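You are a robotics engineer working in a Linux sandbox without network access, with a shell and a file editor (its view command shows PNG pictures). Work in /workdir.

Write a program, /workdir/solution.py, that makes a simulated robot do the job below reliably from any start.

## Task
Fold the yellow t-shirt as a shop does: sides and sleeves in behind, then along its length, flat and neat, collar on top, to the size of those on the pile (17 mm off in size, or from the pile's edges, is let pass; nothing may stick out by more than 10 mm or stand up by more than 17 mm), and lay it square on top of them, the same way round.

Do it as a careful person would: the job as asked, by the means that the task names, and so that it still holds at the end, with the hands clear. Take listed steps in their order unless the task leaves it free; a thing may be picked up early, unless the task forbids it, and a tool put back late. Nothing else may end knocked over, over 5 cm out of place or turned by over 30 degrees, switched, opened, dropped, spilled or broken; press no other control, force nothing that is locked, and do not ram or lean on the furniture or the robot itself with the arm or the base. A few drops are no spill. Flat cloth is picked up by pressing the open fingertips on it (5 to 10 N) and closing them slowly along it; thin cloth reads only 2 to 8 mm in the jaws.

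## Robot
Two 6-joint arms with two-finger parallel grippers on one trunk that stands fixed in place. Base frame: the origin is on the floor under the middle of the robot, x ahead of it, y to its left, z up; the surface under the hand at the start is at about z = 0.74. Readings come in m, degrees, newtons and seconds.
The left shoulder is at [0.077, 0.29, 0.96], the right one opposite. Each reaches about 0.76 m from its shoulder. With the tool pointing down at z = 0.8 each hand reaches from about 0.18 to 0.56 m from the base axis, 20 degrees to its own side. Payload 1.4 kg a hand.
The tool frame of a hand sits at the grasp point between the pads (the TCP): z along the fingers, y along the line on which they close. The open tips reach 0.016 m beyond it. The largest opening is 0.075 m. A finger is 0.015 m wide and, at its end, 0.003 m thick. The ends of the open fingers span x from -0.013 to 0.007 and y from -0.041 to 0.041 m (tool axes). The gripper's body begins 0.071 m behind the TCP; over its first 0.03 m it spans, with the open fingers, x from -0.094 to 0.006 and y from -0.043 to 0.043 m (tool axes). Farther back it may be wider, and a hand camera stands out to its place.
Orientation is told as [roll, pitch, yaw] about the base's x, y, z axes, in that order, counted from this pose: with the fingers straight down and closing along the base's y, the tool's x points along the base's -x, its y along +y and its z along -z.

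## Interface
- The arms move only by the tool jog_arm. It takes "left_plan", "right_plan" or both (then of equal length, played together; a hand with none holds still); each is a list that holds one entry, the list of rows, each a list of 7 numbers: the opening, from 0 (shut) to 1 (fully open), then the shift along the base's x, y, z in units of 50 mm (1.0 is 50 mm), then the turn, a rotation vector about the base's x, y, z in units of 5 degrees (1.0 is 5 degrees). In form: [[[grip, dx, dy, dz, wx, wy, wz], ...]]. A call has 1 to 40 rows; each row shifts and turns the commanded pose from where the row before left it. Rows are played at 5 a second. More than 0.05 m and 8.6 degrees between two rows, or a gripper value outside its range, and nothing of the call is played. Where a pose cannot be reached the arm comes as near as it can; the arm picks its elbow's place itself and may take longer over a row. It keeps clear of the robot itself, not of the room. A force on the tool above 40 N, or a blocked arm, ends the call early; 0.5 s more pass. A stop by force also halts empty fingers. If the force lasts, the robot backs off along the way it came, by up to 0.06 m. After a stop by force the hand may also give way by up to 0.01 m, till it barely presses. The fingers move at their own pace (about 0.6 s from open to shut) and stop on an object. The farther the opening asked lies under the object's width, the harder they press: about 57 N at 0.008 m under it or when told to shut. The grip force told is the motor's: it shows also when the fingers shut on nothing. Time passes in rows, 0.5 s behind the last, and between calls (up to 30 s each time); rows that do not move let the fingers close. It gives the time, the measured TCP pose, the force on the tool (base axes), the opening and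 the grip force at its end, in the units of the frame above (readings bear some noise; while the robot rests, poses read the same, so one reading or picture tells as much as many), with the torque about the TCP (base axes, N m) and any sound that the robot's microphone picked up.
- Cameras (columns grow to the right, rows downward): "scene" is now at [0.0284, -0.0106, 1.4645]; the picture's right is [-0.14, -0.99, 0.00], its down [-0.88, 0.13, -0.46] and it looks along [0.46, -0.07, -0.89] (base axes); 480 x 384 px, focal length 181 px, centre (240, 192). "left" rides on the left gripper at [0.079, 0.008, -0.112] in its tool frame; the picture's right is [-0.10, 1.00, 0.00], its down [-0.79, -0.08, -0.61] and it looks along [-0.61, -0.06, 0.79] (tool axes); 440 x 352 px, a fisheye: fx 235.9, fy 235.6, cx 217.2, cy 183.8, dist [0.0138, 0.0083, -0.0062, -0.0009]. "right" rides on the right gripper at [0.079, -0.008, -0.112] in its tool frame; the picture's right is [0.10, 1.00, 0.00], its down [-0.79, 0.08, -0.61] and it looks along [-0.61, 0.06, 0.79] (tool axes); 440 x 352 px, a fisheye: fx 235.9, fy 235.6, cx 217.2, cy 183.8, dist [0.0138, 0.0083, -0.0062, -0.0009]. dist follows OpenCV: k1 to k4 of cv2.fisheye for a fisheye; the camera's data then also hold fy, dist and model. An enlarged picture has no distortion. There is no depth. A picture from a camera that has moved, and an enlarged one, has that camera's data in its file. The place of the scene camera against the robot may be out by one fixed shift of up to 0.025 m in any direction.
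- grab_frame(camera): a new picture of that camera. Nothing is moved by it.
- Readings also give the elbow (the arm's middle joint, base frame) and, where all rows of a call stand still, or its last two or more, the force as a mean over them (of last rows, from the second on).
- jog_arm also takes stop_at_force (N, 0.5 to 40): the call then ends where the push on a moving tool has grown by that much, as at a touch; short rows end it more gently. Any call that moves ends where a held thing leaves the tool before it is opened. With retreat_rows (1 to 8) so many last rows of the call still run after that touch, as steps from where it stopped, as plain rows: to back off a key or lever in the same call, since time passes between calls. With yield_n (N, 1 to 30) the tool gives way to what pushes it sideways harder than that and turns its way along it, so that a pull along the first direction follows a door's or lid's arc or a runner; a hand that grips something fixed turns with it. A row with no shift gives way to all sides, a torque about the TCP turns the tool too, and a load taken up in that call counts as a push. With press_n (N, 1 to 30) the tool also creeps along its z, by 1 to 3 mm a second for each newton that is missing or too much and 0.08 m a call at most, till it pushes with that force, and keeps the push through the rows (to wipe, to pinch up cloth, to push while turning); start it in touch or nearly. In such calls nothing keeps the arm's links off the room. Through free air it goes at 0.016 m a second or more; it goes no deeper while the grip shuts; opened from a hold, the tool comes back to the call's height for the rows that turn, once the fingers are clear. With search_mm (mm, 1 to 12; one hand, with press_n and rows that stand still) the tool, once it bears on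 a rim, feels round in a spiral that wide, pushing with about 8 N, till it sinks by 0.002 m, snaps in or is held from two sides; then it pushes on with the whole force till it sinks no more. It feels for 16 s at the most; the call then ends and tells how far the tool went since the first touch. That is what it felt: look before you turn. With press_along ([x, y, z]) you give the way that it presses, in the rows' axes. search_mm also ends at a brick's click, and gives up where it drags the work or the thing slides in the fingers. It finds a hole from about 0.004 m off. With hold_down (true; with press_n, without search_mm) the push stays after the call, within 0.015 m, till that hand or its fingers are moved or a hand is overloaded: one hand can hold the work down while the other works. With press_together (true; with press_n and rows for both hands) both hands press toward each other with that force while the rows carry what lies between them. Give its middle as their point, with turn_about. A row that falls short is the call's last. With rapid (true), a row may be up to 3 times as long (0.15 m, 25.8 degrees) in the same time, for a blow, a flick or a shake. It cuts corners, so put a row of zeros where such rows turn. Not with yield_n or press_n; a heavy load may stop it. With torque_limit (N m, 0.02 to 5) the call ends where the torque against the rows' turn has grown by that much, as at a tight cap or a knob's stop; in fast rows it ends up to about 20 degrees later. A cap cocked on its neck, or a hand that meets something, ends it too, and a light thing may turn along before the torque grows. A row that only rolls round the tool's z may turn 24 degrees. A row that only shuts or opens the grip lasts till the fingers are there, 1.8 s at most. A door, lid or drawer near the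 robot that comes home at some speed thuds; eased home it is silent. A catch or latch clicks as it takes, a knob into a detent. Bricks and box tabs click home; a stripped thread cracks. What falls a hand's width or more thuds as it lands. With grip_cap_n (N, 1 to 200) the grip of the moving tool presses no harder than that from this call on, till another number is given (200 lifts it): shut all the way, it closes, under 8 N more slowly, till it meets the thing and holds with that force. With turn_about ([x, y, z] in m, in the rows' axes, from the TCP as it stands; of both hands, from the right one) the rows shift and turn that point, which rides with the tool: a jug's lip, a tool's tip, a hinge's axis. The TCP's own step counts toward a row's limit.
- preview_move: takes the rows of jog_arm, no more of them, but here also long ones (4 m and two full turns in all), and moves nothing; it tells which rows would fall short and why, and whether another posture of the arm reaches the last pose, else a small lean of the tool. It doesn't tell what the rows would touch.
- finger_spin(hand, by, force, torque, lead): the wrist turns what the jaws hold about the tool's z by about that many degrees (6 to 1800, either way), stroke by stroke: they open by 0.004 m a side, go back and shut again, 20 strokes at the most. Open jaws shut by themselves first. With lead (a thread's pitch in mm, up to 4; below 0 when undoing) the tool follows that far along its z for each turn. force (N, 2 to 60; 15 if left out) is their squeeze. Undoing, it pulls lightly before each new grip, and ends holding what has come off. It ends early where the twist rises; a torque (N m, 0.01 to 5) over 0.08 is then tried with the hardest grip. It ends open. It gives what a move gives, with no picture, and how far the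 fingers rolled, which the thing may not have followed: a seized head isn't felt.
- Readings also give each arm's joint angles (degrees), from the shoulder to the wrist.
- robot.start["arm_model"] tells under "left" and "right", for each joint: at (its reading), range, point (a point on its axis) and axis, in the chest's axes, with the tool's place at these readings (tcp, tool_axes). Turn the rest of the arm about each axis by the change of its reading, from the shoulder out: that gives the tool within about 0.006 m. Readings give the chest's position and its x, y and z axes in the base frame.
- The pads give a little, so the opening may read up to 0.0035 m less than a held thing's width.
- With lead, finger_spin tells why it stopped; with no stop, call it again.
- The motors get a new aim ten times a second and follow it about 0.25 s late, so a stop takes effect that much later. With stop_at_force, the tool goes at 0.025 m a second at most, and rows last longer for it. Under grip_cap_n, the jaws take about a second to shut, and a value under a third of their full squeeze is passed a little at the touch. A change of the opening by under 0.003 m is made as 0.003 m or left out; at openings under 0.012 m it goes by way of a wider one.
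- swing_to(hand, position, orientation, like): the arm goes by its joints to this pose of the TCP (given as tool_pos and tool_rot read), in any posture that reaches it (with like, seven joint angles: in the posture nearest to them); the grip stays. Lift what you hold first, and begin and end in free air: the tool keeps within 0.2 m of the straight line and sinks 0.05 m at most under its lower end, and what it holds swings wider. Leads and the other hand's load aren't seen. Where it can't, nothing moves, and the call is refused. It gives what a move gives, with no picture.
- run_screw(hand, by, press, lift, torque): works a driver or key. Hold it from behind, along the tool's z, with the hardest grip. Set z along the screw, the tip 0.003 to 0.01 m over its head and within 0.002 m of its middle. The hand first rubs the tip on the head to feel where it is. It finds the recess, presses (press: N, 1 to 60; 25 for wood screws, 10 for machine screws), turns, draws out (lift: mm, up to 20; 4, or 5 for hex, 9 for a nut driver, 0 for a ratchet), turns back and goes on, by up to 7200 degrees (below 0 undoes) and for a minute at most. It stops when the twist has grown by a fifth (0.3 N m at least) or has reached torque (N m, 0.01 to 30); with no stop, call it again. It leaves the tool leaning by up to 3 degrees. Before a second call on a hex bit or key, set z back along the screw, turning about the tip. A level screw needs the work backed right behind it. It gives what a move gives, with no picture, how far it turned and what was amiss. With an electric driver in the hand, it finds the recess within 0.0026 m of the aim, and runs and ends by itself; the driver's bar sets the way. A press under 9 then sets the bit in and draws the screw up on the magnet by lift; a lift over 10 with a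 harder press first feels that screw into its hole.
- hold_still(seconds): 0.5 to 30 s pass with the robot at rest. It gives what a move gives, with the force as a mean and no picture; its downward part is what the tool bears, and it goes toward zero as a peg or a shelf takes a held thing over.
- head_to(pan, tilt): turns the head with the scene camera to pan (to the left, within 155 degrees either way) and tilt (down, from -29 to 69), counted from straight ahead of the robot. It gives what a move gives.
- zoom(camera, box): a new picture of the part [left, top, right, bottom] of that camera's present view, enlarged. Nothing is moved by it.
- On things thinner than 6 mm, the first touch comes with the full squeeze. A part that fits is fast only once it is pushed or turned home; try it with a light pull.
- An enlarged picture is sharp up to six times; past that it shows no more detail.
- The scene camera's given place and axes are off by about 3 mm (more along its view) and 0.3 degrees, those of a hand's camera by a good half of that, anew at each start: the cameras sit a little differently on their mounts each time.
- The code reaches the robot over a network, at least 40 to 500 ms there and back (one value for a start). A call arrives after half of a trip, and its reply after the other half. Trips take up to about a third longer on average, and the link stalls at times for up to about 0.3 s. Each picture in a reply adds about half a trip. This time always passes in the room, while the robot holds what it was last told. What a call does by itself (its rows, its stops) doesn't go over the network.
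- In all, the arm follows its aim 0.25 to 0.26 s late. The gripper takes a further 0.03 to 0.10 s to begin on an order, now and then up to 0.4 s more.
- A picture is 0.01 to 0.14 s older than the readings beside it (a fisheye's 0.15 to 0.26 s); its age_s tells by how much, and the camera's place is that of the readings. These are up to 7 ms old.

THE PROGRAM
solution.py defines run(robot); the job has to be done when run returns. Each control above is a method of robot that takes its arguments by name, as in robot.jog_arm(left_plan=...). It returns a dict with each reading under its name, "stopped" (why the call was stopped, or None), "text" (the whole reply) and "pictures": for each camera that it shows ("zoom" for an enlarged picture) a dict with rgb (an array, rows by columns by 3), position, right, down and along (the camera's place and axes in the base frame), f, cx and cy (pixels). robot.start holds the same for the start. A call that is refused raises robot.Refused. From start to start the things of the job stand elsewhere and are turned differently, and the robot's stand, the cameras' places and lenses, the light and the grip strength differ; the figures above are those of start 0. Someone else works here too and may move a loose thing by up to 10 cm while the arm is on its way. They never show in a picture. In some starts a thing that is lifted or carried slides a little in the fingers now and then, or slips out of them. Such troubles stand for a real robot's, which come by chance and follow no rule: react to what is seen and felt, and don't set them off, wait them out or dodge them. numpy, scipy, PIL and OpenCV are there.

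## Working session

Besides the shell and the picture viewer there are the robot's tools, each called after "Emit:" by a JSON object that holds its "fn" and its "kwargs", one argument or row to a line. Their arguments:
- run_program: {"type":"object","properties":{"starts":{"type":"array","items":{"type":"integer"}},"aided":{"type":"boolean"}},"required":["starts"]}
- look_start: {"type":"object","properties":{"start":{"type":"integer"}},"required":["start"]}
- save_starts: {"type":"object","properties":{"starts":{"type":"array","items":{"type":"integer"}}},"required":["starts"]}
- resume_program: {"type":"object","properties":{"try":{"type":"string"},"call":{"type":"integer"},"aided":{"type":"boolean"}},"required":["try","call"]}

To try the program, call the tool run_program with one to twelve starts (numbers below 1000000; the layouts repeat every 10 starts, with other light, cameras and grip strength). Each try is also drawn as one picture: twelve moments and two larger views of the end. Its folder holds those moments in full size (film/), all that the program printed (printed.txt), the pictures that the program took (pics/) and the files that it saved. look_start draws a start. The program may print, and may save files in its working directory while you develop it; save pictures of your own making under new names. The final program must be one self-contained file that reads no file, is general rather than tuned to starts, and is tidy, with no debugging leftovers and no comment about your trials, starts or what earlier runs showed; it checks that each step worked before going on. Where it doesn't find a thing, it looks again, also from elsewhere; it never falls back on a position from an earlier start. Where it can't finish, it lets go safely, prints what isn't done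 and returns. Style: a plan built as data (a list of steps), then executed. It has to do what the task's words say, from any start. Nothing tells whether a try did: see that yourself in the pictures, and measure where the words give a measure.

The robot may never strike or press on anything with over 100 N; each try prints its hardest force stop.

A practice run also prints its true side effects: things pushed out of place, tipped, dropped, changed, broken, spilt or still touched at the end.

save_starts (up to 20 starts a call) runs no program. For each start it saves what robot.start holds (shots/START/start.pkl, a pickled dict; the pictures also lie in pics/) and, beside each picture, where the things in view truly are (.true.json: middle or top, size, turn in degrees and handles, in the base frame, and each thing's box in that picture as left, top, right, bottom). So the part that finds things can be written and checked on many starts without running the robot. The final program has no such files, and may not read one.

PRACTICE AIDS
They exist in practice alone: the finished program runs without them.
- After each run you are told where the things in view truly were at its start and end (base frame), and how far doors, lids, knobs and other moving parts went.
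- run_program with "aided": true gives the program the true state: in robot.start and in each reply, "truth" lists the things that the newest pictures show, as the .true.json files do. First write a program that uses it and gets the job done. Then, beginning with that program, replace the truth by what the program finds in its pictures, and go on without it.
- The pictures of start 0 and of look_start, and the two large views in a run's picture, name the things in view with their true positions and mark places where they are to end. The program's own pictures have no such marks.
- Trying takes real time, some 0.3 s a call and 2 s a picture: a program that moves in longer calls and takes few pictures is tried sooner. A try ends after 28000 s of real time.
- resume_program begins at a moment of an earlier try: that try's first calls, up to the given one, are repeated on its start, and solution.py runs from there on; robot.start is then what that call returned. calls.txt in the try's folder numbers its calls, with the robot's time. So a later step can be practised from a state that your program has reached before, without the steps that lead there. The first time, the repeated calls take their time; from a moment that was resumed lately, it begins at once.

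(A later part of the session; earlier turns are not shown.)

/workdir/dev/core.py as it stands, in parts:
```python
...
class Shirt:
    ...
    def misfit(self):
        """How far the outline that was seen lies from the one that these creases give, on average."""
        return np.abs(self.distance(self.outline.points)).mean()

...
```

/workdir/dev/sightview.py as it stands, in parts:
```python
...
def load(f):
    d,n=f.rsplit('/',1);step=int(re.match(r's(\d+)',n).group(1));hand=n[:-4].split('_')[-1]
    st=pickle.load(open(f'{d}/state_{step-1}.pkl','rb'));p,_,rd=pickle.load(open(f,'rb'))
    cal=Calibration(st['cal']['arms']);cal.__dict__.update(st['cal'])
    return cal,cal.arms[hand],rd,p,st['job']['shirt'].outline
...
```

View /workdir/dev/m.png

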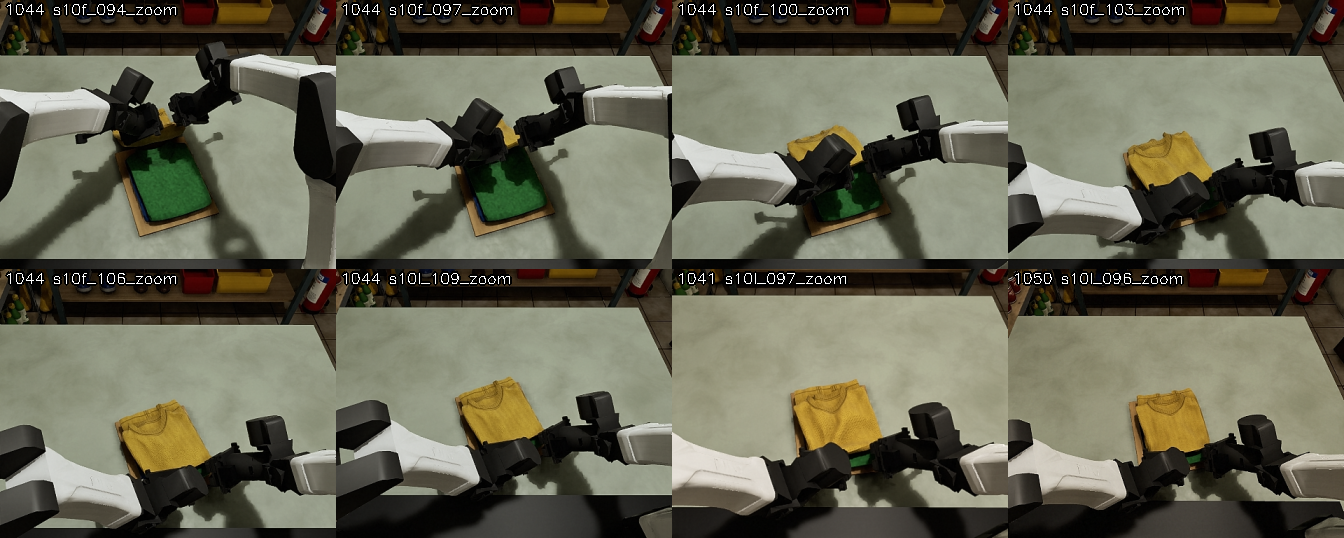

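```bash
cd /workdir; for n in $(seq 1040 1051); do echo == $n; sed -n '/^## 7/,/^## 8/p' runs/034_start$n/log.txt | grep -E "hover|pinch|sight" | cut -c1-150; done
```

```text
== 1040
   48 hover      t=107 w=568 l p=[251  81 845] o=[-88  34   7] err=[-0.2 -0.1  0.7] F=[0.6 0.3 2.4] op=51.8 gf=0
   48 hover      t=107 w=568 r p=[255 -53 845] o=[92 34 -7] err=[-2.2 -0.8 -8.3] F=[-0.2 -1.4  3.3] op=52.2 gf=0
   49 sight l True [0.9 2. ] innov [-1.8  3.7 -0.7 -0.3  0.5 -0.1] sd [1.5 1.8 2.1 0.7 0.6 0.6]
   50 sight r True [1. 4.] innov [-2.7 -4.6 -2.3 -0.   0.5  0.2] sd [1.4 1.8 2.  0.7 0.6 0.6]
   51 pinch      t=110 w=582 l p=[275  82 744] o=[-88  34   7] err=[-25.4   0.6   4.2] F=[-0.8  0.6  0.1] op=51.8 gf=0 STOP=stopped in row 7 (left han
   51 pinch      t=110 w=582 r p=[278 -52 744] o=[92 34 -7] err=[-28.5  -2.    4. ] F=[ 0.4 -1.7  0.8] op=52.2 gf=0 STOP=stopped in row 7 (left hand):
   58 hover      t=123 w=616 l p=[251  82 845] o=[-88  34   7] err=[-0.8 -0.1 -1.8] F=[ 0.  -0.4  2.9] op=51.8 gf=0
   58 hover      t=123 w=616 r p=[255 -52 845] o=[92 34 -7] err=[-3.3 -1.4 -2.6] F=[ 0.1 -0.7  1.8] op=52.2 gf=0
   59 sight l True [1. 1.] innov [-1.4  2.   0.4 -0.4  0.3 -0.1] sd [1.5 1.7 2.1 0.7 0.6 0.5]
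   60 sight r True [1.  2.2] innov [-2.2 -3.1 -0.9  0.1  0.4  0.2] sd [1.5 1.7 2.1 0.7 0.6 0.5]
   61 pinch      t=128 w=653 l p=[275  83 744] o=[-88  34   7] err=[-2.9 -5.6  3. ] F=[-5.4  0.7 10.6] op=7.0 gf=6
   61 pinch      t=128 w=653 r p=[278 -52 744] o=[92 34 -7] err=[-2.1  6.3  2.4] F=[-5.2 -1.1 11. ] op=3.2 gf=57
== 1041
   48 hover      t=119 w=572 l p=[268  79 845] o=[-130   34    7] err=[-2.4 -1.5  0.4] F=[1.2 0.8 2.8] op=51.6 gf=0
   48 hover      t=119 w=572 r p=[263 -76 845] o=[130  34  -7] err=[ 0.  -0.5 -2.1] F=[ 0.8 -0.4  1.7] op=52.0 gf=0
   49 sight l True [1.  1.4] innov [-1.9  1.8  1.5 -0.5  0.2 -0.4] sd [1.9 1.2 2.  0.5 0.6 0.6]
   50 sight r True [1.  7.6] innov [-3.5 -6.1 -0.2 -0.1  1.2 -0.1] sd [1.8 1.6 2.1 0.7 0.7 0.6]
   51 pinch      t=124 w=606 l p=[286  64 744] o=[-130   34    7] err=[-3.8 -0.3  4.9] F=[-5.1  3.5 14.2] op=2.9 gf=53
   51 pinch      t=124 w=606 r p=[281 -61 744] o=[130  34  -7] err=[-6.9 -4.1  2.8] F=[-3.4 -4.5 13.7] op=5.1 gf=5
== 1042
   55 hover      t=132 w=604 l p=[253  73 845] o=[-104   34    7] err=[ 0.5  2.7 -0. ] F=[1.6 0.  2.3] op=52.0 gf=0
   55 hover      t=132 w=604 r p=[250 -66 845] o=[106  34  -7] err=[ 0.3 -2.8 -5.8] F=[0.6 0.3 2.7] op=52.0 gf=0
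   56 sight l True [1.  0.6] innov [-0.4  0.   1.6 -0.5  0.2 -0.1] sd [1.5 1.7 2.  0.7 0.6 0.6]
   57 sight r True [1.  5.6] innov [-2.  -5.2 -2.2 -0.1  1.  -0.4] sd [1.6 1.8 2.1 0.7 0.6 0.6]
   58 pinch      t=136 w=616 l p=[276  67 744] o=[-104   34    7] err=[-25.1   7.8   4. ] F=[0.3 0.2 0.3] op=52.0 gf=0 STOP=stopped in row 7 (right ha
   58 pinch      t=136 w=616 r p=[273 -60 744] o=[106  34  -7] err=[-26.9 -10.9   2.2] F=[ 0.  -0.5  0.8] op=52.0 gf=0 STOP=stopped in row 7 (right ha
   65 hover      t=150 w=656 l p=[253  74 845] o=[-105   34    7] err=[-0.8 -0.  -2.6] F=[-0.3  0.1  1.7] op=52.0 gf=0
   65 hover      t=150 w=656 r p=[249 -67 845] o=[105  34  -7] err=[-2.6  1.2 -3.7] F=[ 0.9 -0.5  2.6] op=52.0 gf=0
   66 sight l True [1.  1.1] innov [-1.3 -0.   1.7 -0.5  0.1 -0.3] sd [1.5 1.6 2.1 0.6 0.7 0.6]
   67 sight r True [1.  3.7] innov [-1.5 -4.6 -1.1  0.2  0.7  0. ] sd [1.5 1.7 2.1 0.7 0.7 0.6]
   68 pinch      t=155 w=697 l p=[276  68 744] o=[-105   34    7] err=[-5.4 -4.8  2.7] F=[-4.8  1.6 12.4] op=3.0 gf=51
   68 pinch      t=155 w=697 r p=[272 -60 744] o=[105  34  -7] err=[-6.1  2.6  1.3] F=[-5.5 -0.9 10.8] op=5.3 gf=6
== 1043
   48 hover      t=104 w=529 l p=[272  49 845] o=[-87  34   7] err=[-1.2 -0.3 -1. ] F=[-0.3  0.6  2.2] op=51.9 gf=0
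   48 hover      t=104 w=529 r p=[279 -84 845] o=[93 34 -7] err=[ -6.4  -1.2 -10.7] F=[0.6 0.2 1.8] op=52.1 gf=0
   49 sight l True [1.  1.3] innov [-0.5  2.9 -1.3  0.   0.5  0.1] sd [1.5 1.7 2.  0.7 0.6 0.6]
   50 sight r True [1.  0.7] innov [-1.3 -0.8  0.4  0.3  0.5  0.1] sd [1.4 1.7 2.  0.7 0.6 0.5]
   51 pinch      t=110 w=567 l p=[296  50 744] o=[-87  34   7] err=[-2.7 -5.4  2.6] F=[-5.4  1.1 11.5] op=3.4 gf=45
   51 pinch      t=110 w=567 r p=[302 -83 744] o=[93 34 -7] err=[ 0.7 10.9  4. ] F=[-5.2 -1.3 13.7] op=3.6 gf=25
== 1044
   48 hover      t=92 w=563 l p=[263  66 845] o=[-128   34    7] err=[-2.4 -0.1 -3.1] F=[0.5 1.5 2. ] op=51.9 gf=0
   48 hover      t=92 w=563 r p=[266 -80 845] o=[132  34  -7] err=[ 0.7 -1.1 -2.1] F=[-0.6 -1.1  2.8] op=51.9 gf=0
   49 sight l True [0.9 1.7] innov [-1.9  3.5  0.1 -0.1  0.4 -0.1] sd [1.8 1.3 2.  0.5 0.6 0.6]
   50 sight r True [1. 5.] innov [-4.   0.5  1.1 -0.5  1.2  0.3] sd [1.9 1.2 2.1 0.5 0.6 0.6]
   51 pinch      t=96 w=599 l p=[282  52 744] o=[-128   34    7] err=[-5.2 -1.9  5.5] F=[-2.2  2.9 14.1] op=3.6 gf=47
   51 pinch      t=96 w=599 r p=[284 -64 744] o=[132  34  -7] err=[-7.5 -4.1  1.7] F=[-4.1 -4.2 12. ] op=3.0 gf=58
== 1045
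   76 hover      t=183 w=708 l p=[264  82 845] o=[-104   34    7] err=[-0.   0.7 -1.4] F=[0.5 1.1 2. ] op=51.7 gf=0
   76 hover      t=183 w=708 r p=[265 -59 845] o=[106  34  -7] err=[-0.5  0.8 -2. ] F=[ 0.9 -1.2  2.8] op=52.0 gf=0
   77 sight l True [1.  4.2] innov [-3.3 -0.   3.2 -0.8  0.6 -0.4] sd [1.5 1.6 2.  0.7 0.6 0.6]
   78 sight r True [1.  2.2] innov [-0.4 -3.3 -0.8  0.1  0.6 -0.2] sd [1.5 1.7 2.1 0.7 0.6 0.6]
   79 pinch      t=189 w=737 l p=[287  76 744] o=[-104   34    7] err=[-2.5 -2.4  2.3] F=[-4.6  0.9 10.3] op=6.5 gf=5
   79 pinch      t=189 w=737 r p=[288 -52 744] o=[106  34  -7] err=[-4.6  6.9  4.5] F=[-5.3 -2.9 13.1] op=3.1 gf=53
== 1046
   48 hover      t=97 w=565 l p=[270  56 845] o=[-88  34   7] err=[ 2.1  2.1 -3.3] F=[0.5 0.3 2.7] op=52.4 gf=0
   48 hover      t=97 w=565 r p=[276 -73 845] o=[92 34 -7] err=[-2.4 -3.3 -3.1] F=[0.5 0.1 3.1] op=52.1 gf=0
   49 sight l True [1.  1.3] innov [-0.3 -1.3  2.4 -0.6 -0.2 -0.2] sd [1.5 1.7 2.  0.6 0.6 0.5]
   50 sight r True [0.9 3.2] innov [-0.6 -3.5 -2.6 -0.5  0.6 -0.6] sd [1.4 1.8 2.1 0.7 0.6 0.6]
   51 pinch      t=101 w=603 l p=[293  57 744] o=[-88  34   7] err=[-1.8 -6.9  4.1] F=[-5.2  1.5 11.7] op=6.5 gf=7
   51 pinch      t=101 w=603 r p=[299 -72 744] o=[92 34 -7] err=[-0.9  4.6  4. ] F=[-4.8 -0.6 11.5] op=6.5 gf=8
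== 1047
   48 hover      t=102 w=519 l p=[257  83 845] o=[-127   34    7] err=[-2.1  2.  -0.1] F=[0.4 0.3 1.2] op=51.8 gf=0
   48 hover      t=102 w=519 r p=[264 -70 845] o=[133  34  -7] err=[ -1.2  -2.2 -10.7] F=[1.1 0.2 2. ] op=52.0 gf=0
   49 sight l True [1.  3.7] innov [-3.   0.6  3.1 -0.8 -0.5 -0.7] sd [2.  1.3 2.  0.5 0.5 0.6]
   50 sight r True [1.  1.8] innov [-1.6 -0.8  0.1 -0.3  0.9  0.1] sd [1.8 1.3 2.  0.6 0.7 0.6]
   51 pinch      t=107 w=556 l p=[276  69 744] o=[-127   34    7] err=[-1.8 -0.9  5.9] F=[-4.   2.7 12.4] op=3.3 gf=51
   51 pinch      t=107 w=556 r p=[281 -54 744] o=[133  34  -7] err=[-6.7  2.7  2.7] F=[-3.1 -4.4 16.2] op=2.7 gf=54
== 1048
   57 hover      t=125 w=643 l p=[241  61 845] o=[-104   34    7] err=[-2.   1.  -0.6] F=[ 0.5 -0.5  3. ] op=52.0 gf=0
   57 hover      t=125 w=643 r p=[240 -72 845] o=[106  34  -7] err=[-0.5 -1.6 -7.7] F=[ 0.5 -1.   2.2] op=52.0 gf=0
   58 sight l True [1.  3.6] innov [-0.1 -2.8  3.6 -1.  -0.2 -0.2] sd [1.5 1.3 2.  0.5 0.6 0.6]
   59 sight r True [1.  6.3] innov [-3.5 -4.8 -1.9 -0.1  1.1 -0.3] sd [1.5 1.8 2.1 0.7 0.6 0.6]
   60 pinch      t=129 w=659 l p=[265  55 744] o=[-104   34    7] err=[-25.8   9.6   4.8] F=[-0.8  2.3 18.6] op=51.7 gf=0
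   60 pinch      t=129 w=659 r p=[263 -66 744] o=[106  34  -7] err=[-27.   -8.5   2.3] F=[-2.4 -4.3 21.1] op=52.0 gf=0
== 1049
   48 hover      t=112 w=553 l p=[270  72 845] o=[-90  34   7] err=[-0.6  1.2 -3.9] F=[-0.6  1.3  1.4] op=51.8 gf=0
   48 hover      t=112 w=553 r p=[265 -59 845] o=[90 34 -7] err=[-1.2 -1.2 -0.9] F=[-1.  -0.7  2.5] op=51.8 gf=0
   49 sight l True [1.  5.6] innov [-2.1  5.9 -2.8  0.   0.8  0. ] sd [1.5 1.8 2.  0.7 0.6 0.6]
   50 sight r True [1.  1.6] innov [-2.3 -1.5  0.4  0.3  0.7  0. ] sd [1.5 1.8 2.1 0.7 0.6 0.5]
   51 pinch      t=117 w=588 l p=[294  72 744] o=[-90  34   7] err=[-3.6 -5.4  3. ] F=[-4.7  0.6 11.2] op=4.2 gf=20
   51 pinch      t=117 w=588 r p=[289 -59 744] o=[90 34 -7] err=[-4.6  5.8  3.1] F=[-5.9 -0.8 12.1] op=6.1 gf=7
== 1050
   48 hover      t=93 w=507 l p=[239  78 845] o=[-129   34    7] err=[ 0.1  1.3 -4.1] F=[0.8 0.3 2.3] op=52.7 gf=0
   48 hover      t=93 w=507 r p=[242 -77 845] o=[131  34  -7] err=[ 1.1 -6.  -7.4] F=[-3.7 -1.   0.6] op=52.1 gf=0
   49 sight l True [0.9 3.2] innov [-2.5  4.5  0.7 -0.3  0.5 -0.1] sd [1.9 1.3 2.  0.5 0.6 0.6]
   50 sight r True [1.  4.4] innov [-3.  -3.2  2.3  0.6  0.9  0. ] sd [1.8 1.6 2.1 0.7 0.7 0.6]
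   51 pinch      t=98 w=541 l p=[258  63 744] o=[-129   34    7] err=[-2.2  1.6  4.1] F=[-4.7  3.1 13.2] op=4.3 gf=15
   51 pinch      t=98 w=541 r p=[260 -61 744] o=[131  34  -7] err=[-0.9 -0.   4.6] F=[-1.9 -2.8 18.3] op=3.0 gf=52
== 1051
   50 hover      t=100 w=546 l p=[276  71 845] o=[-103   34    7] err=[-1.5 -0.1 -1. ] F=[0.4 0.6 2.6] op=52.1 gf=0
   50 hover      t=100 w=546 r p=[270 -62 845] o=[107  34  -7] err=[ 1.3  0.4 -0.3] F=[ 0.  -1.1  2. ] op=52.1 gf=0
   51 sight l True [1.  3.2] innov [-3.1 -0.2  3.2 -0.9  0.4 -0.5] sd [1.6 1.5 2.  0.5 0.7 0.6]
   52 sight r True [1.  6.8] innov [-2.  -4.7 -1.6 -0.2  1.5 -0.7] sd [1.6 1.7 2.1 0.7 0.7 0.6]
   53 pinch      t=104 w=578 l p=[300  65 744] o=[-103   34    7] err=[-2.6 -6.2  4.1] F=[-4.2  0.9 11. ] op=7.2 gf=6
   53 pinch      t=104 w=578 r p=[293 -55 744] o=[107  34  -7] err=[-6.7  2.8  4.6] F=[-4.3 -2.5 13.7] op=4.2 gf=14
```

```bash
cd /workdir; sed -n '/^## 6/,$p' runs/034_start1048/log.txt | cut -c1-330; tail -5 runs/034_start1040/calls.txt | cut -c1-300; sed -n '51p' runs/034_start1040/calls.txt | cut -c1-1500; for n in 1045 1051; do echo == $n; grep -E "^##|shirt m|pile m" runs/034_start$n/log.txt | cut -c1-170; done
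```

```text
## 6 turn the collar towards the robot
   50 hover      t=107 w=577 l p=[346 229 795] o=[-115   20    0] err=[-2.4 -0.7 -1.6] F=[-0.9  0.3  2.6] op=0.0 gf=42
   50 hover      t=107 w=577 r p=[ 358 -126  795] o=[0 0 0] err=[-2.6 -1.9 -6.6] F=[0.8 0.5 1.8] op=0.0 gf=43
   51 sight l True [0.8 2.2] innov [ 1.6 -1.7  1.6  0.2 -0.8 -0. ] sd [1.1 1.  1.4 0.8 0.6 0.5]
   52 sight r True [1.  1.5] innov [ 1.8  1.9 -0.1  0.4 -0.1  0.5] sd [0.9 1.  1.8 0.7 0.7 0.4]
   53 slide      t=114 w=629 l p=[251  -4 803] o=[-80  20   0] err=[ 0.6 -1.2  2.3] F=[ 0.9  0.2 -1.7] op=0.0 gf=42
   53 slide      t=114 w=629 r p=[611  -4 803] o=[70  0  0] err=[-0.3 -0.6 -8.3] F=[13.1  7.9 -2.7] op=0.0 gf=42
   56 shirt m=[436.5  -1. ] h=179.3 ax=181.4 left=[82.4 93.5] right=[105.7  85.5] W=183 L=449 res=1.1 out=3.4 in=-5.5 top 0.774
== state 6 saved at call 56
## 7 fold the shoulders over to the hem
   57 hover      t=125 w=643 l p=[241  61 845] o=[-104   34    7] err=[-2.   1.  -0.6] F=[ 0.5 -0.5  3. ] op=52.0 gf=0
   57 hover      t=125 w=643 r p=[240 -72 845] o=[106  34  -7] err=[-0.5 -1.6 -7.7] F=[ 0.5 -1.   2.2] op=52.0 gf=0
   58 sight l True [1.  3.6] innov [-0.1 -2.8  3.6 -1.  -0.2 -0.2] sd [1.5 1.3 2.  0.5 0.6 0.6]
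   59 sight r True [1.  6.3] innov [-3.5 -4.8 -1.9 -0.1  1.1 -0.3] sd [1.5 1.8 2.1 0.7 0.6 0.6]
   60 pinch      t=129 w=659 l p=[265  55 744] o=[-104   34    7] err=[-25.8   9.6   4.8] F=[-0.8  2.3 18.6] op=51.7 gf=0
   60 pinch      t=129 w=659 r p=[263 -66 744] o=[106  34  -7] err=[-27.   -8.5   2.3] F=[-2.4 -4.3 21.1] op=52.0 gf=0
      ["right hand out of reach, approached as far as the arm can: row 8 (row 8: the arm would meet the robot's body; short by 0.004 m and 1.0 degrees)"]
PRINT While trying to fold the shoulders over to the hem: a move ended early (out of reach).
   61 clear_hand t=130 w=667 l p=[239  65 749] o=[-103   32    4] err=[ 0.4  0.4 -1. ] F=[-4.9  4.9 17.7] op=52.0 gf=0
   61 clear_hand t=130 w=667 r p=[236 -74 747] o=[109  35  -8] err=[0.  0.1 0. ] F=[-0.9 -3.4 20.4] op=52.0 gf=0
      ["right hand out of reach, approached as far as the arm can: row 1 (row 1: the arm would meet the robot's body; short by 0.004 m and 4.0 degrees)"]
FAULT (raised) a move ended early (out of reach)
138 274.8 s jog_arm
139 281.5 s jog_arm
140 285.8 s jog_arm
141 286.1 s grab_frame
142 286.6 s zoom
51 109.9 s jog_arm
== 1045
## 0 find the shirt and the pile
    6 shirt m=[469.   60.6] h=-24.1 ax=-24.1  W=333 L=452 res=0.7 out=3.0 in=-2.4 top 0.748
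    8 pile m=[ 436.2 -376.7] h=1.8 ax=1.6 left=[75.6 86.4] right=[80.7 95.3] end=[231.7 228. ] W=176 L=222 res=1.5 out=4.0 in=-8.5 top 0.748
## 1 turn the shirt across the table
   15 shirt m=[473.7  77.7] h=90.9 ax=90.9  W=333 L=452 res=11.5 out=34.6 in=-43.4 top 0.764
## 2 smooth the shirt
   22 shirt m=[476.8  64.3] h=88.6 ax=88.6  W=333 L=452 res=3.3 out=8.6 in=-10.4 top 0.755
   29 shirt m=[477.6  59.8] h=89.7 ax=89.7  W=333 L=452 res=3.1 out=8.2 in=-10.7 top 0.75
   36 shirt m=[478.4  61.9] h=90.2 ax=90.2  W=333 L=452 res=3.1 out=5.9 in=-10.2 top 0.748
   43 shirt m=[477.9  55.2] h=91.6 ax=91.6  W=333 L=452 res=3.0 out=5.2 in=-9.3 top 0.747
## 3 fold the near side in
   52 shirt m=[463.1  54. ] h=90.8 ax=90.8 left=[80.9 94.8] W=255 L=447 res=1.2 out=2.8 in=-6.3 top 0.767
## 4 draw the shirt nearer
   59 shirt m=[349.1  65.8] h=91.6 ax=91.6 left=[80.5 93.9] W=254 L=448 res=0.9 out=2.5 in=-4.8 top 0.766
## 5 fold the far side in
   68 shirt m=[363.5  63.9] h=91.1 ax=92.2 left=[79.7 96.7] right=[96.5 96.1] W=185 L=443 res=1.0 out=3.7 in=-5.3 top 0.772
## 6 turn the collar towards the robot
   75 shirt m=[459.5  13.8] h=180.1 ax=180.8 left=[82.4 94.8] right=[91.5 94. ] W=182 L=448 res=1.3 out=7.0 in=-5.3 top 0.77
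## 7 fold the shoulders over to the hem
   89 shirt m=[567.4  15.5] h=-3.6 ax=-2.2 left=[85.6 92. ] right=[104.4  89.4] end=[232.3 235.3] W=183 L=218 res=1.9 out=7.9 in=-12.7 top 0.777
## 8 make room for the pile
   96 shirt m=[666.3   0.5] h=9.8 ax=11.2 left=[83.7 90.4] right=[106.4  91.2] end=[231.4 234.5] W=183 L=219 res=1.9 out=9.1 in=-11.1 top 0.775
## 9 push the pile in front of the shirt
   98 pile m=[ 436.5 -376.8] h=1.8 ax=1.6 left=[75.6 86.7] right=[80.6 95. ] end=[231.2 227.5] W=176 L=223 res=1.5 out=3.4 in=-8.5 top 0.775
  104 pile m=[ 419.6 -215.9] h=13.9 ax=14.5 left=[69.9 86.7] right=[87.7 94.8] end=[229.9 229.2] W=177 L=222 res=1.4 out=3.0 in=-8.1 top 0.775
  106 pile m=[ 419.5 -216. ] h=14.0 ax=14.5 left=[70.6 86.4] right=[86.7 95.3] end=[231.  228.5] W=177 L=222 res=1.3 out=3.3 in=-8.5 top 0.775
  112 pile m=[383.4 -55.6] h=12.8 ax=12.7 left=[74.7 89.3] right=[76.8 92.9] end=[232.1 227.1] W=176 L=222 res=1.3 out=3.9 in=-7.4 top 0.775
## 10 pull the shirt onto the pile
  114 pile m=[383.6 -55.6] h=13.0 ax=12.7 left=[76.3 89.2] right=[75.  93.1] end=[232.2 226.5] W=176 L=223 res=1.3 out=3.7 in=-7.2 top 0.775
  116 shirt m=[665.8   0.3] h=9.3 ax=10.9 left=[77.1 82.6] right=[117.3  97.7] end=[230.9 235.6] W=183 L=219 res=1.9 out=12.9 in=-8.9 top 0.775
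  129 shirt m=[394.5 -54.8] h=11.0 ax=11.2 left=[84.1 95.6] right=[87.8 97.2] end=[238.7 239.1] W=189 L=213 res=1.8 out=10.0 in=-10.6 top 0.825
## 11 push the pile back into its place
  135 pile m=[394.5 -55. ] h=11.1 ax=10.8 left=[88.7 94.4] right=[87.8 97.1] end=[238.5 238.6] W=189 L=213 res=1.8 out=10.0 in=-10.8 top 0.825
  140 pile m=[ 423.9 -215.7] h=9.2 ax=9.0 left=[83.7 90.7] right=[ 94.1 105.3] end=[239.8 240.2] W=192 L=212 res=1.8 out=10.7 in=-8.2 top 0.825
  142 pile m=[ 424.  -215.6] h=8.6 ax=8.9 left=[81.7 92.6] right=[ 97.1 103. ] end=[238.3 241.2] W=192 L=212 res=1.8 out=10.0 in=-10.1 top 0.825
  147 pile m=[ 436.6 -376.7] h=1.1 ax=-0.3 left=[88.4 85. ] right=[ 94.5 112.5] end=[241.9 240.1] W=195 L=211 res=2.1 out=11.5 in=-11.2 top 0.825
== 1051
## 0 find the shirt and the pile
    6 shirt m=[532.1  57.7] h=-16.4 ax=-16.4  W=333 L=452 res=0.7 out=4.3 in=-2.1 top 0.749
    8 pile m=[ 447.4 -360.1] h=14.0 ax=14.0 left=[75.7 85.9] right=[85.8 95.4] end=[230.2 227.6] W=177 L=223 res=1.5 out=3.2 in=-8.6 top 0.749
## 1 turn the shirt across the table
   15 shirt m=[472.4  74.8] h=89.5 ax=89.5  W=333 L=452 res=2.2 out=3.9 in=-7.8 top 0.749
## 2 smooth the shirt
## 3 fold the near side in
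   26 shirt m=[450.7  65.9] h=87.5 ax=87.5 left=[ 62.6 104.2] W=251 L=449 res=1.2 out=3.7 in=-7.3 top 0.765
## 4 draw the shirt nearer
   33 shirt m=[356.8  57.1] h=89.8 ax=89.8 left=[ 61.6 103.5] W=250 L=450 res=1.1 out=3.4 in=-4.9 top 0.765
## 5 fold the far side in
   42 shirt m=[372.   53.8] h=88.6 ax=92.4 left=[ 59.  105.7] right=[100.2  89.7] W=179 L=445 res=1.6 out=3.2 in=-6.8 top 0.774
## 6 turn the collar towards the robot
   49 shirt m=[469.9   7.5] h=177.1 ax=181.6 left=[ 56.  101.8] right=[105.6  84.5] W=175 L=450 res=1.8 out=4.4 in=-9.0 top 0.773
## 7 fold the shoulders over to the hem
   63 shirt m=[583.1   4.4] h=7.1 ax=7.1 left=[76.7 65.4] right=[117.2 106.7] end=[221.4 222.9] W=177 L=230 res=2.0 out=5.3 in=-17.6 top 0.778
## 8 make room for the pile
   70 shirt m=[674.2  -2.6] h=4.8 ax=7.4 left=[56.8 67.8] right=[131.9 104.2] end=[218.  226.9] W=176 L=230 res=1.9 out=5.9 in=-16.0 top 0.779
## 9 push the pile in front of the shirt
   72 pile m=[ 447.4 -360.2] h=13.9 ax=14.0 left=[74.6 85.2] right=[87.1 96.1] end=[230.1 227.9] W=177 L=223 res=1.5 out=3.2 in=-8.6 top 0.779
   78 pile m=[ 417.2 -207.4] h=9.9 ax=9.8 left=[74.9 87.7] right=[79.4 94.7] end=[233.  227.1] W=177 L=222 res=1.4 out=5.0 in=-8.4 top 0.779
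   80 pile m=[ 417.2 -207.4] h=10.5 ax=9.8 left=[77.  85.2] right=[78.9 96.8] end=[234.  227.2] W=177 L=221 res=1.4 out=6.0 in=-8.7 top 0.779
   86 pile m=[394.5 -55.1] h=10.1 ax=9.8 left=[73.2 86.5] right=[77.3 96. ] end=[233.7 227.5] W=176 L=221 res=1.3 out=6.3 in=-7.4 top 0.779
## 10 pull the shirt onto the pile
   88 pile m=[394.7 -55.1] h=9.8 ax=9.8 left=[72.  87.9] right=[78.2 94.7] end=[232.7 227.6] W=176 L=222 res=1.3 out=5.5 in=-7.4 top 0.779
   90 shirt m=[674.1  -2.6] h=4.1 ax=7.4 left=[53.2 70. ] right=[135.2 102.1] end=[216.4 227.3] W=176 L=230 res=1.9 out=5.4 in=-15.9 top 0.779
  103 shirt m=[405.7 -59.2] h=5.1 ax=8.4 left=[34.  78.7] right=[119.3 114.9] end=[213.5 225.1] W=185 L=233 res=2.5 out=12.5 in=-24.0 top 0.825
## 11 push the pile back into its place
  109 pile m=[405.7 -59. ] h=4.8 ax=8.3 left=[41.7 88.9] right=[110.6 105.1] end=[214.  226.7] W=185 L=232 res=2.5 out=9.5 in=-24.2 top 0.825
  114 pile m=[ 422.7 -208.6] h=0.6 ax=6.0 left=[37.7 94.9] right=[124.6 101.2] end=[212.2 230.7] W=189 L=231 res=3.2 out=9.6 in=-26.1 top 0.825
  116 pile m=[ 423.1 -208.9] h=1.5 ax=6.0 left=[40.6 92. ] right=[120.4 103.7] end=[213.3 229.2] W=188 L=231 res=3.3 out=10.4 in=-26.0 top 0.825
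  121 pile m=[ 449.7 -356.3] h=9.0 ax=13.7 left=[44.5 92.9] right=[129.  107.4] end=[214.7 228.8] W=195 L=230 res=3.0 out=10.0 in=-27.7 top 0.825
```

```bash
cd /workdir
cat > dev/creases.py <<'E'
import sys,glob,pickle;sys.path.insert(0,'/workdir/dev')
from core import *
for d in sorted(sum((glob.glob(a) for a in sys.argv[1:]),[])):
    o=d[-4:]+' '
    for i in(2,3,4,5,6):
        try: s=pickle.load(open(f'{d}/state_{i}.pkl','rb'))['job']['shirt']
        except Exception: continue
        o+=f"| {i}: h={s.heading:5.1f} "+' '.join(f'{k[0]}={v[0]*1000:3.0f},{v[1]*1000:3.0f}' for k,v in s.creases.items())+(f' hem={s.hem*1000:2.0f}' if i>2 else f' r={s.misfit()*1000:.1f}')
    print(o)
E
python dev/creases.py 'runs/032*' 'runs/034*'; python dev/fitview.py c=4 s=1 w=.5 h=.26 m=0 'runs/034_start10*/state_5.pkl'
```

```text
1030 | 2: h= 92.7  r=2.6| 3: h= 91.9 l= 90, 97 hem= 2| 4: h= 90.6 l= 91, 95 hem= 2| 5: h= 91.3 l= 93, 96 r= 85, 94 hem= 7| 6: h=180.3 l= 85, 95 r= 92, 88 hem= 5
1031 | 2: h= 91.7  r=2.9| 3: h= 91.9 l= 85, 94 hem= 4| 4: h= 89.7 l= 88, 95 hem= 3| 5: h= 89.7 l= 92, 98 r= 92, 97 hem= 7| 6: h=180.1 l= 82, 95 r=102, 93 hem= 8
1032 | 2: h= 90.7  r=2.6| 3: h= 91.2 l= 91, 92 hem= 3| 4: h= 91.1 l= 95, 92 hem= 5| 5: h= 90.8 l= 96, 95 r= 85,101 hem= 8| 6: h=182.3 l= 92, 94 r= 90, 97 hem= 2
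1033 | 2: h= 89.4  r=1.6| 3: h= 89.4 l= 87, 95 hem= 3| 4: h= 92.3 l= 91, 92 hem= 3| 5: h= 89.8 l= 87, 94 r=100, 92 hem= 9| 6: h=179.3 l= 82, 93 r=104, 87 hem=10
1034 | 2: h= 90.9  r=3.0| 3: h= 91.8 l= 97, 92 hem= 5| 4: h= 92.1 l= 97, 92 hem= 3| 5: h= 92.0 l= 94, 93 r= 84, 90 hem= 8| 6: h=181.6 l= 88, 90 r= 91, 86 hem= 8
1035 | 2: h= 84.7  r=1.5| 3: h= 84.8 l= 91, 94 hem= 3| 4: h= 90.3 l= 90, 92 hem= 2| 5: h= 90.3 l= 91, 95 r= 90, 92 hem= 7| 6: h=179.2 l= 87, 95 r= 94, 87 hem= 3
1036 | 2: h= 92.8  r=2.3| 3: h= 93.6 l= 81, 92 hem= 2| 4: h= 91.6 l= 83, 89 hem= 3| 5: h= 91.2 l= 82, 91 r= 96, 92 hem= 7| 6: h=180.4 l= 78, 89 r=101, 89 hem= 3
1037 | 2: h= 90.9  r=1.5| 3: h= 92.0 l= 91, 92 hem= 3| 4: h= 92.1 l= 94, 91 hem= 6| 5: h= 89.8 l= 92, 94 r= 86, 95 hem= 8| 6: h=182.4 l= 89, 92 r= 91, 89 hem= 6
1038 | 2: h= 92.1  r=2.7| 3: h= 90.2 l= 68, 99 hem= 2| 4: h= 89.2 l= 71, 99 hem= 1| 5: h= 87.5 l= 68,100 r=111, 84 hem= 6| 6: h=177.6 l= 65, 97 r=113, 80 hem= 3
1039 | 2: h= 88.4  r=2.3| 3: h= 88.1 l= 93, 95 hem= 2| 4: h= 91.1 l= 96, 93 hem= 2| 5: h= 89.6 l= 96, 94 r= 83, 96 hem= 6| 6: h=180.1 l= 90, 94 r= 93, 86 hem= 5
1040 | 2: h= 93.0  r=2.5| 3: h= 93.5 l= 91, 96 hem= 2| 4: h= 92.0 l= 94, 94 hem= 2| 5: h= 89.8 l= 93, 95 r= 88, 95 hem= 9| 6: h=181.4 l= 89, 92 r= 97, 92 hem= 7
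1041 | 2: h= 90.3  r=2.1| 3: h= 89.8 l= 82,100 hem= 3| 4: h= 89.6 l= 82, 98 hem= 3| 5: h= 88.9 l= 83,100 r= 97, 91 hem= 8| 6: h=178.0 l= 77, 98 r=102, 86 hem= 4
1042 | 2: h= 90.1  r=1.5| 3: h= 90.9 l= 77, 93 hem= 3| 4: h= 90.9 l= 81, 91 hem= 3| 5: h= 89.9 l= 81, 95 r=105, 97 hem= 7| 6: h=178.3 l= 77, 93 r=110, 92 hem= 3
1043 | 2: h= 94.2  r=1.7| 3: h= 95.3 l= 90, 96 hem= 5| 4: h= 93.1 l= 95, 93 hem= 3| 5: h= 90.7 l= 95, 94 r= 80, 99 hem=11| 6: h=182.8 l= 88, 93 r= 87, 92 hem= 5
1044 | 2: h= 91.8  r=1.7| 3: h= 92.3 l= 92, 97 hem= 2| 4: h= 90.3 l= 94, 96 hem= 1| 5: h= 88.7 l= 94, 97 r= 82, 91 hem= 6| 6: h=181.0 l= 87, 96 r= 91, 80 hem= 2
1045 | 2: h= 91.6  r=3.0| 3: h= 90.8 l= 81, 95 hem= 5| 4: h= 91.6 l= 80, 94 hem= 4| 5: h= 91.1 l= 80, 97 r= 96, 96 hem= 9| 6: h=180.1 l= 82, 95 r= 92, 94 hem= 4
1046 | 2: h= 93.8  r=2.2| 3: h= 94.9 l= 87, 87 hem= 2| 4: h= 91.5 l= 92, 86 hem= 2| 5: h= 90.1 l= 90, 86 r= 77,100 hem=10| 6: h=182.7 l= 87, 86 r= 82, 97 hem= 8
1047 | 2: h= 92.7  r=1.2| 3: h= 94.3 l= 90, 95 hem= 6| 4: h= 93.2 l= 95, 91 hem= 5| 5: h= 90.9 l= 93, 94 r= 83, 95 hem=10| 6: h=182.5 l= 90, 91 r= 88, 88 hem= 2
1048 | 2: h= 87.3  r=1.8| 3: h= 88.6 l= 78, 93 hem= 6| 4: h= 91.9 l= 82, 93 hem= 6| 5: h= 90.1 l= 81, 95 r=105, 91 hem=11| 6: h=179.3 l= 82, 94 r=106, 85 hem= 3
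1049 | 2: h= 90.9  r=1.4| 3: h= 90.1 l= 84, 99 hem= 2| 4: h= 89.9 l= 85, 96 hem= 1| 5: h= 88.6 l= 87, 99 r= 86, 96 hem= 7| 6: h=177.9 l= 72, 96 r=104, 89 hem= 4
1050 | 2: h= 94.5  r=1.3| 3: h= 94.8 l= 89, 94 hem= 3| 4: h= 92.5 l= 93, 92 hem= 3| 5: h= 90.4 l= 92, 93 r= 85, 96 hem=10| 6: h=181.1 l= 89, 92 r= 91, 90 hem= 5
1051 | 2: h= 89.5  r=2.2| 3: h= 87.5 l= 63,104 hem= 3| 4: h= 89.8 l= 62,104 hem= 2| 5: h= 88.6 l= 59,106 r=100, 90 hem= 7| 6: h=177.1 l= 56,102 r=106, 84 hem= 2
(780, 2000, 3)
```

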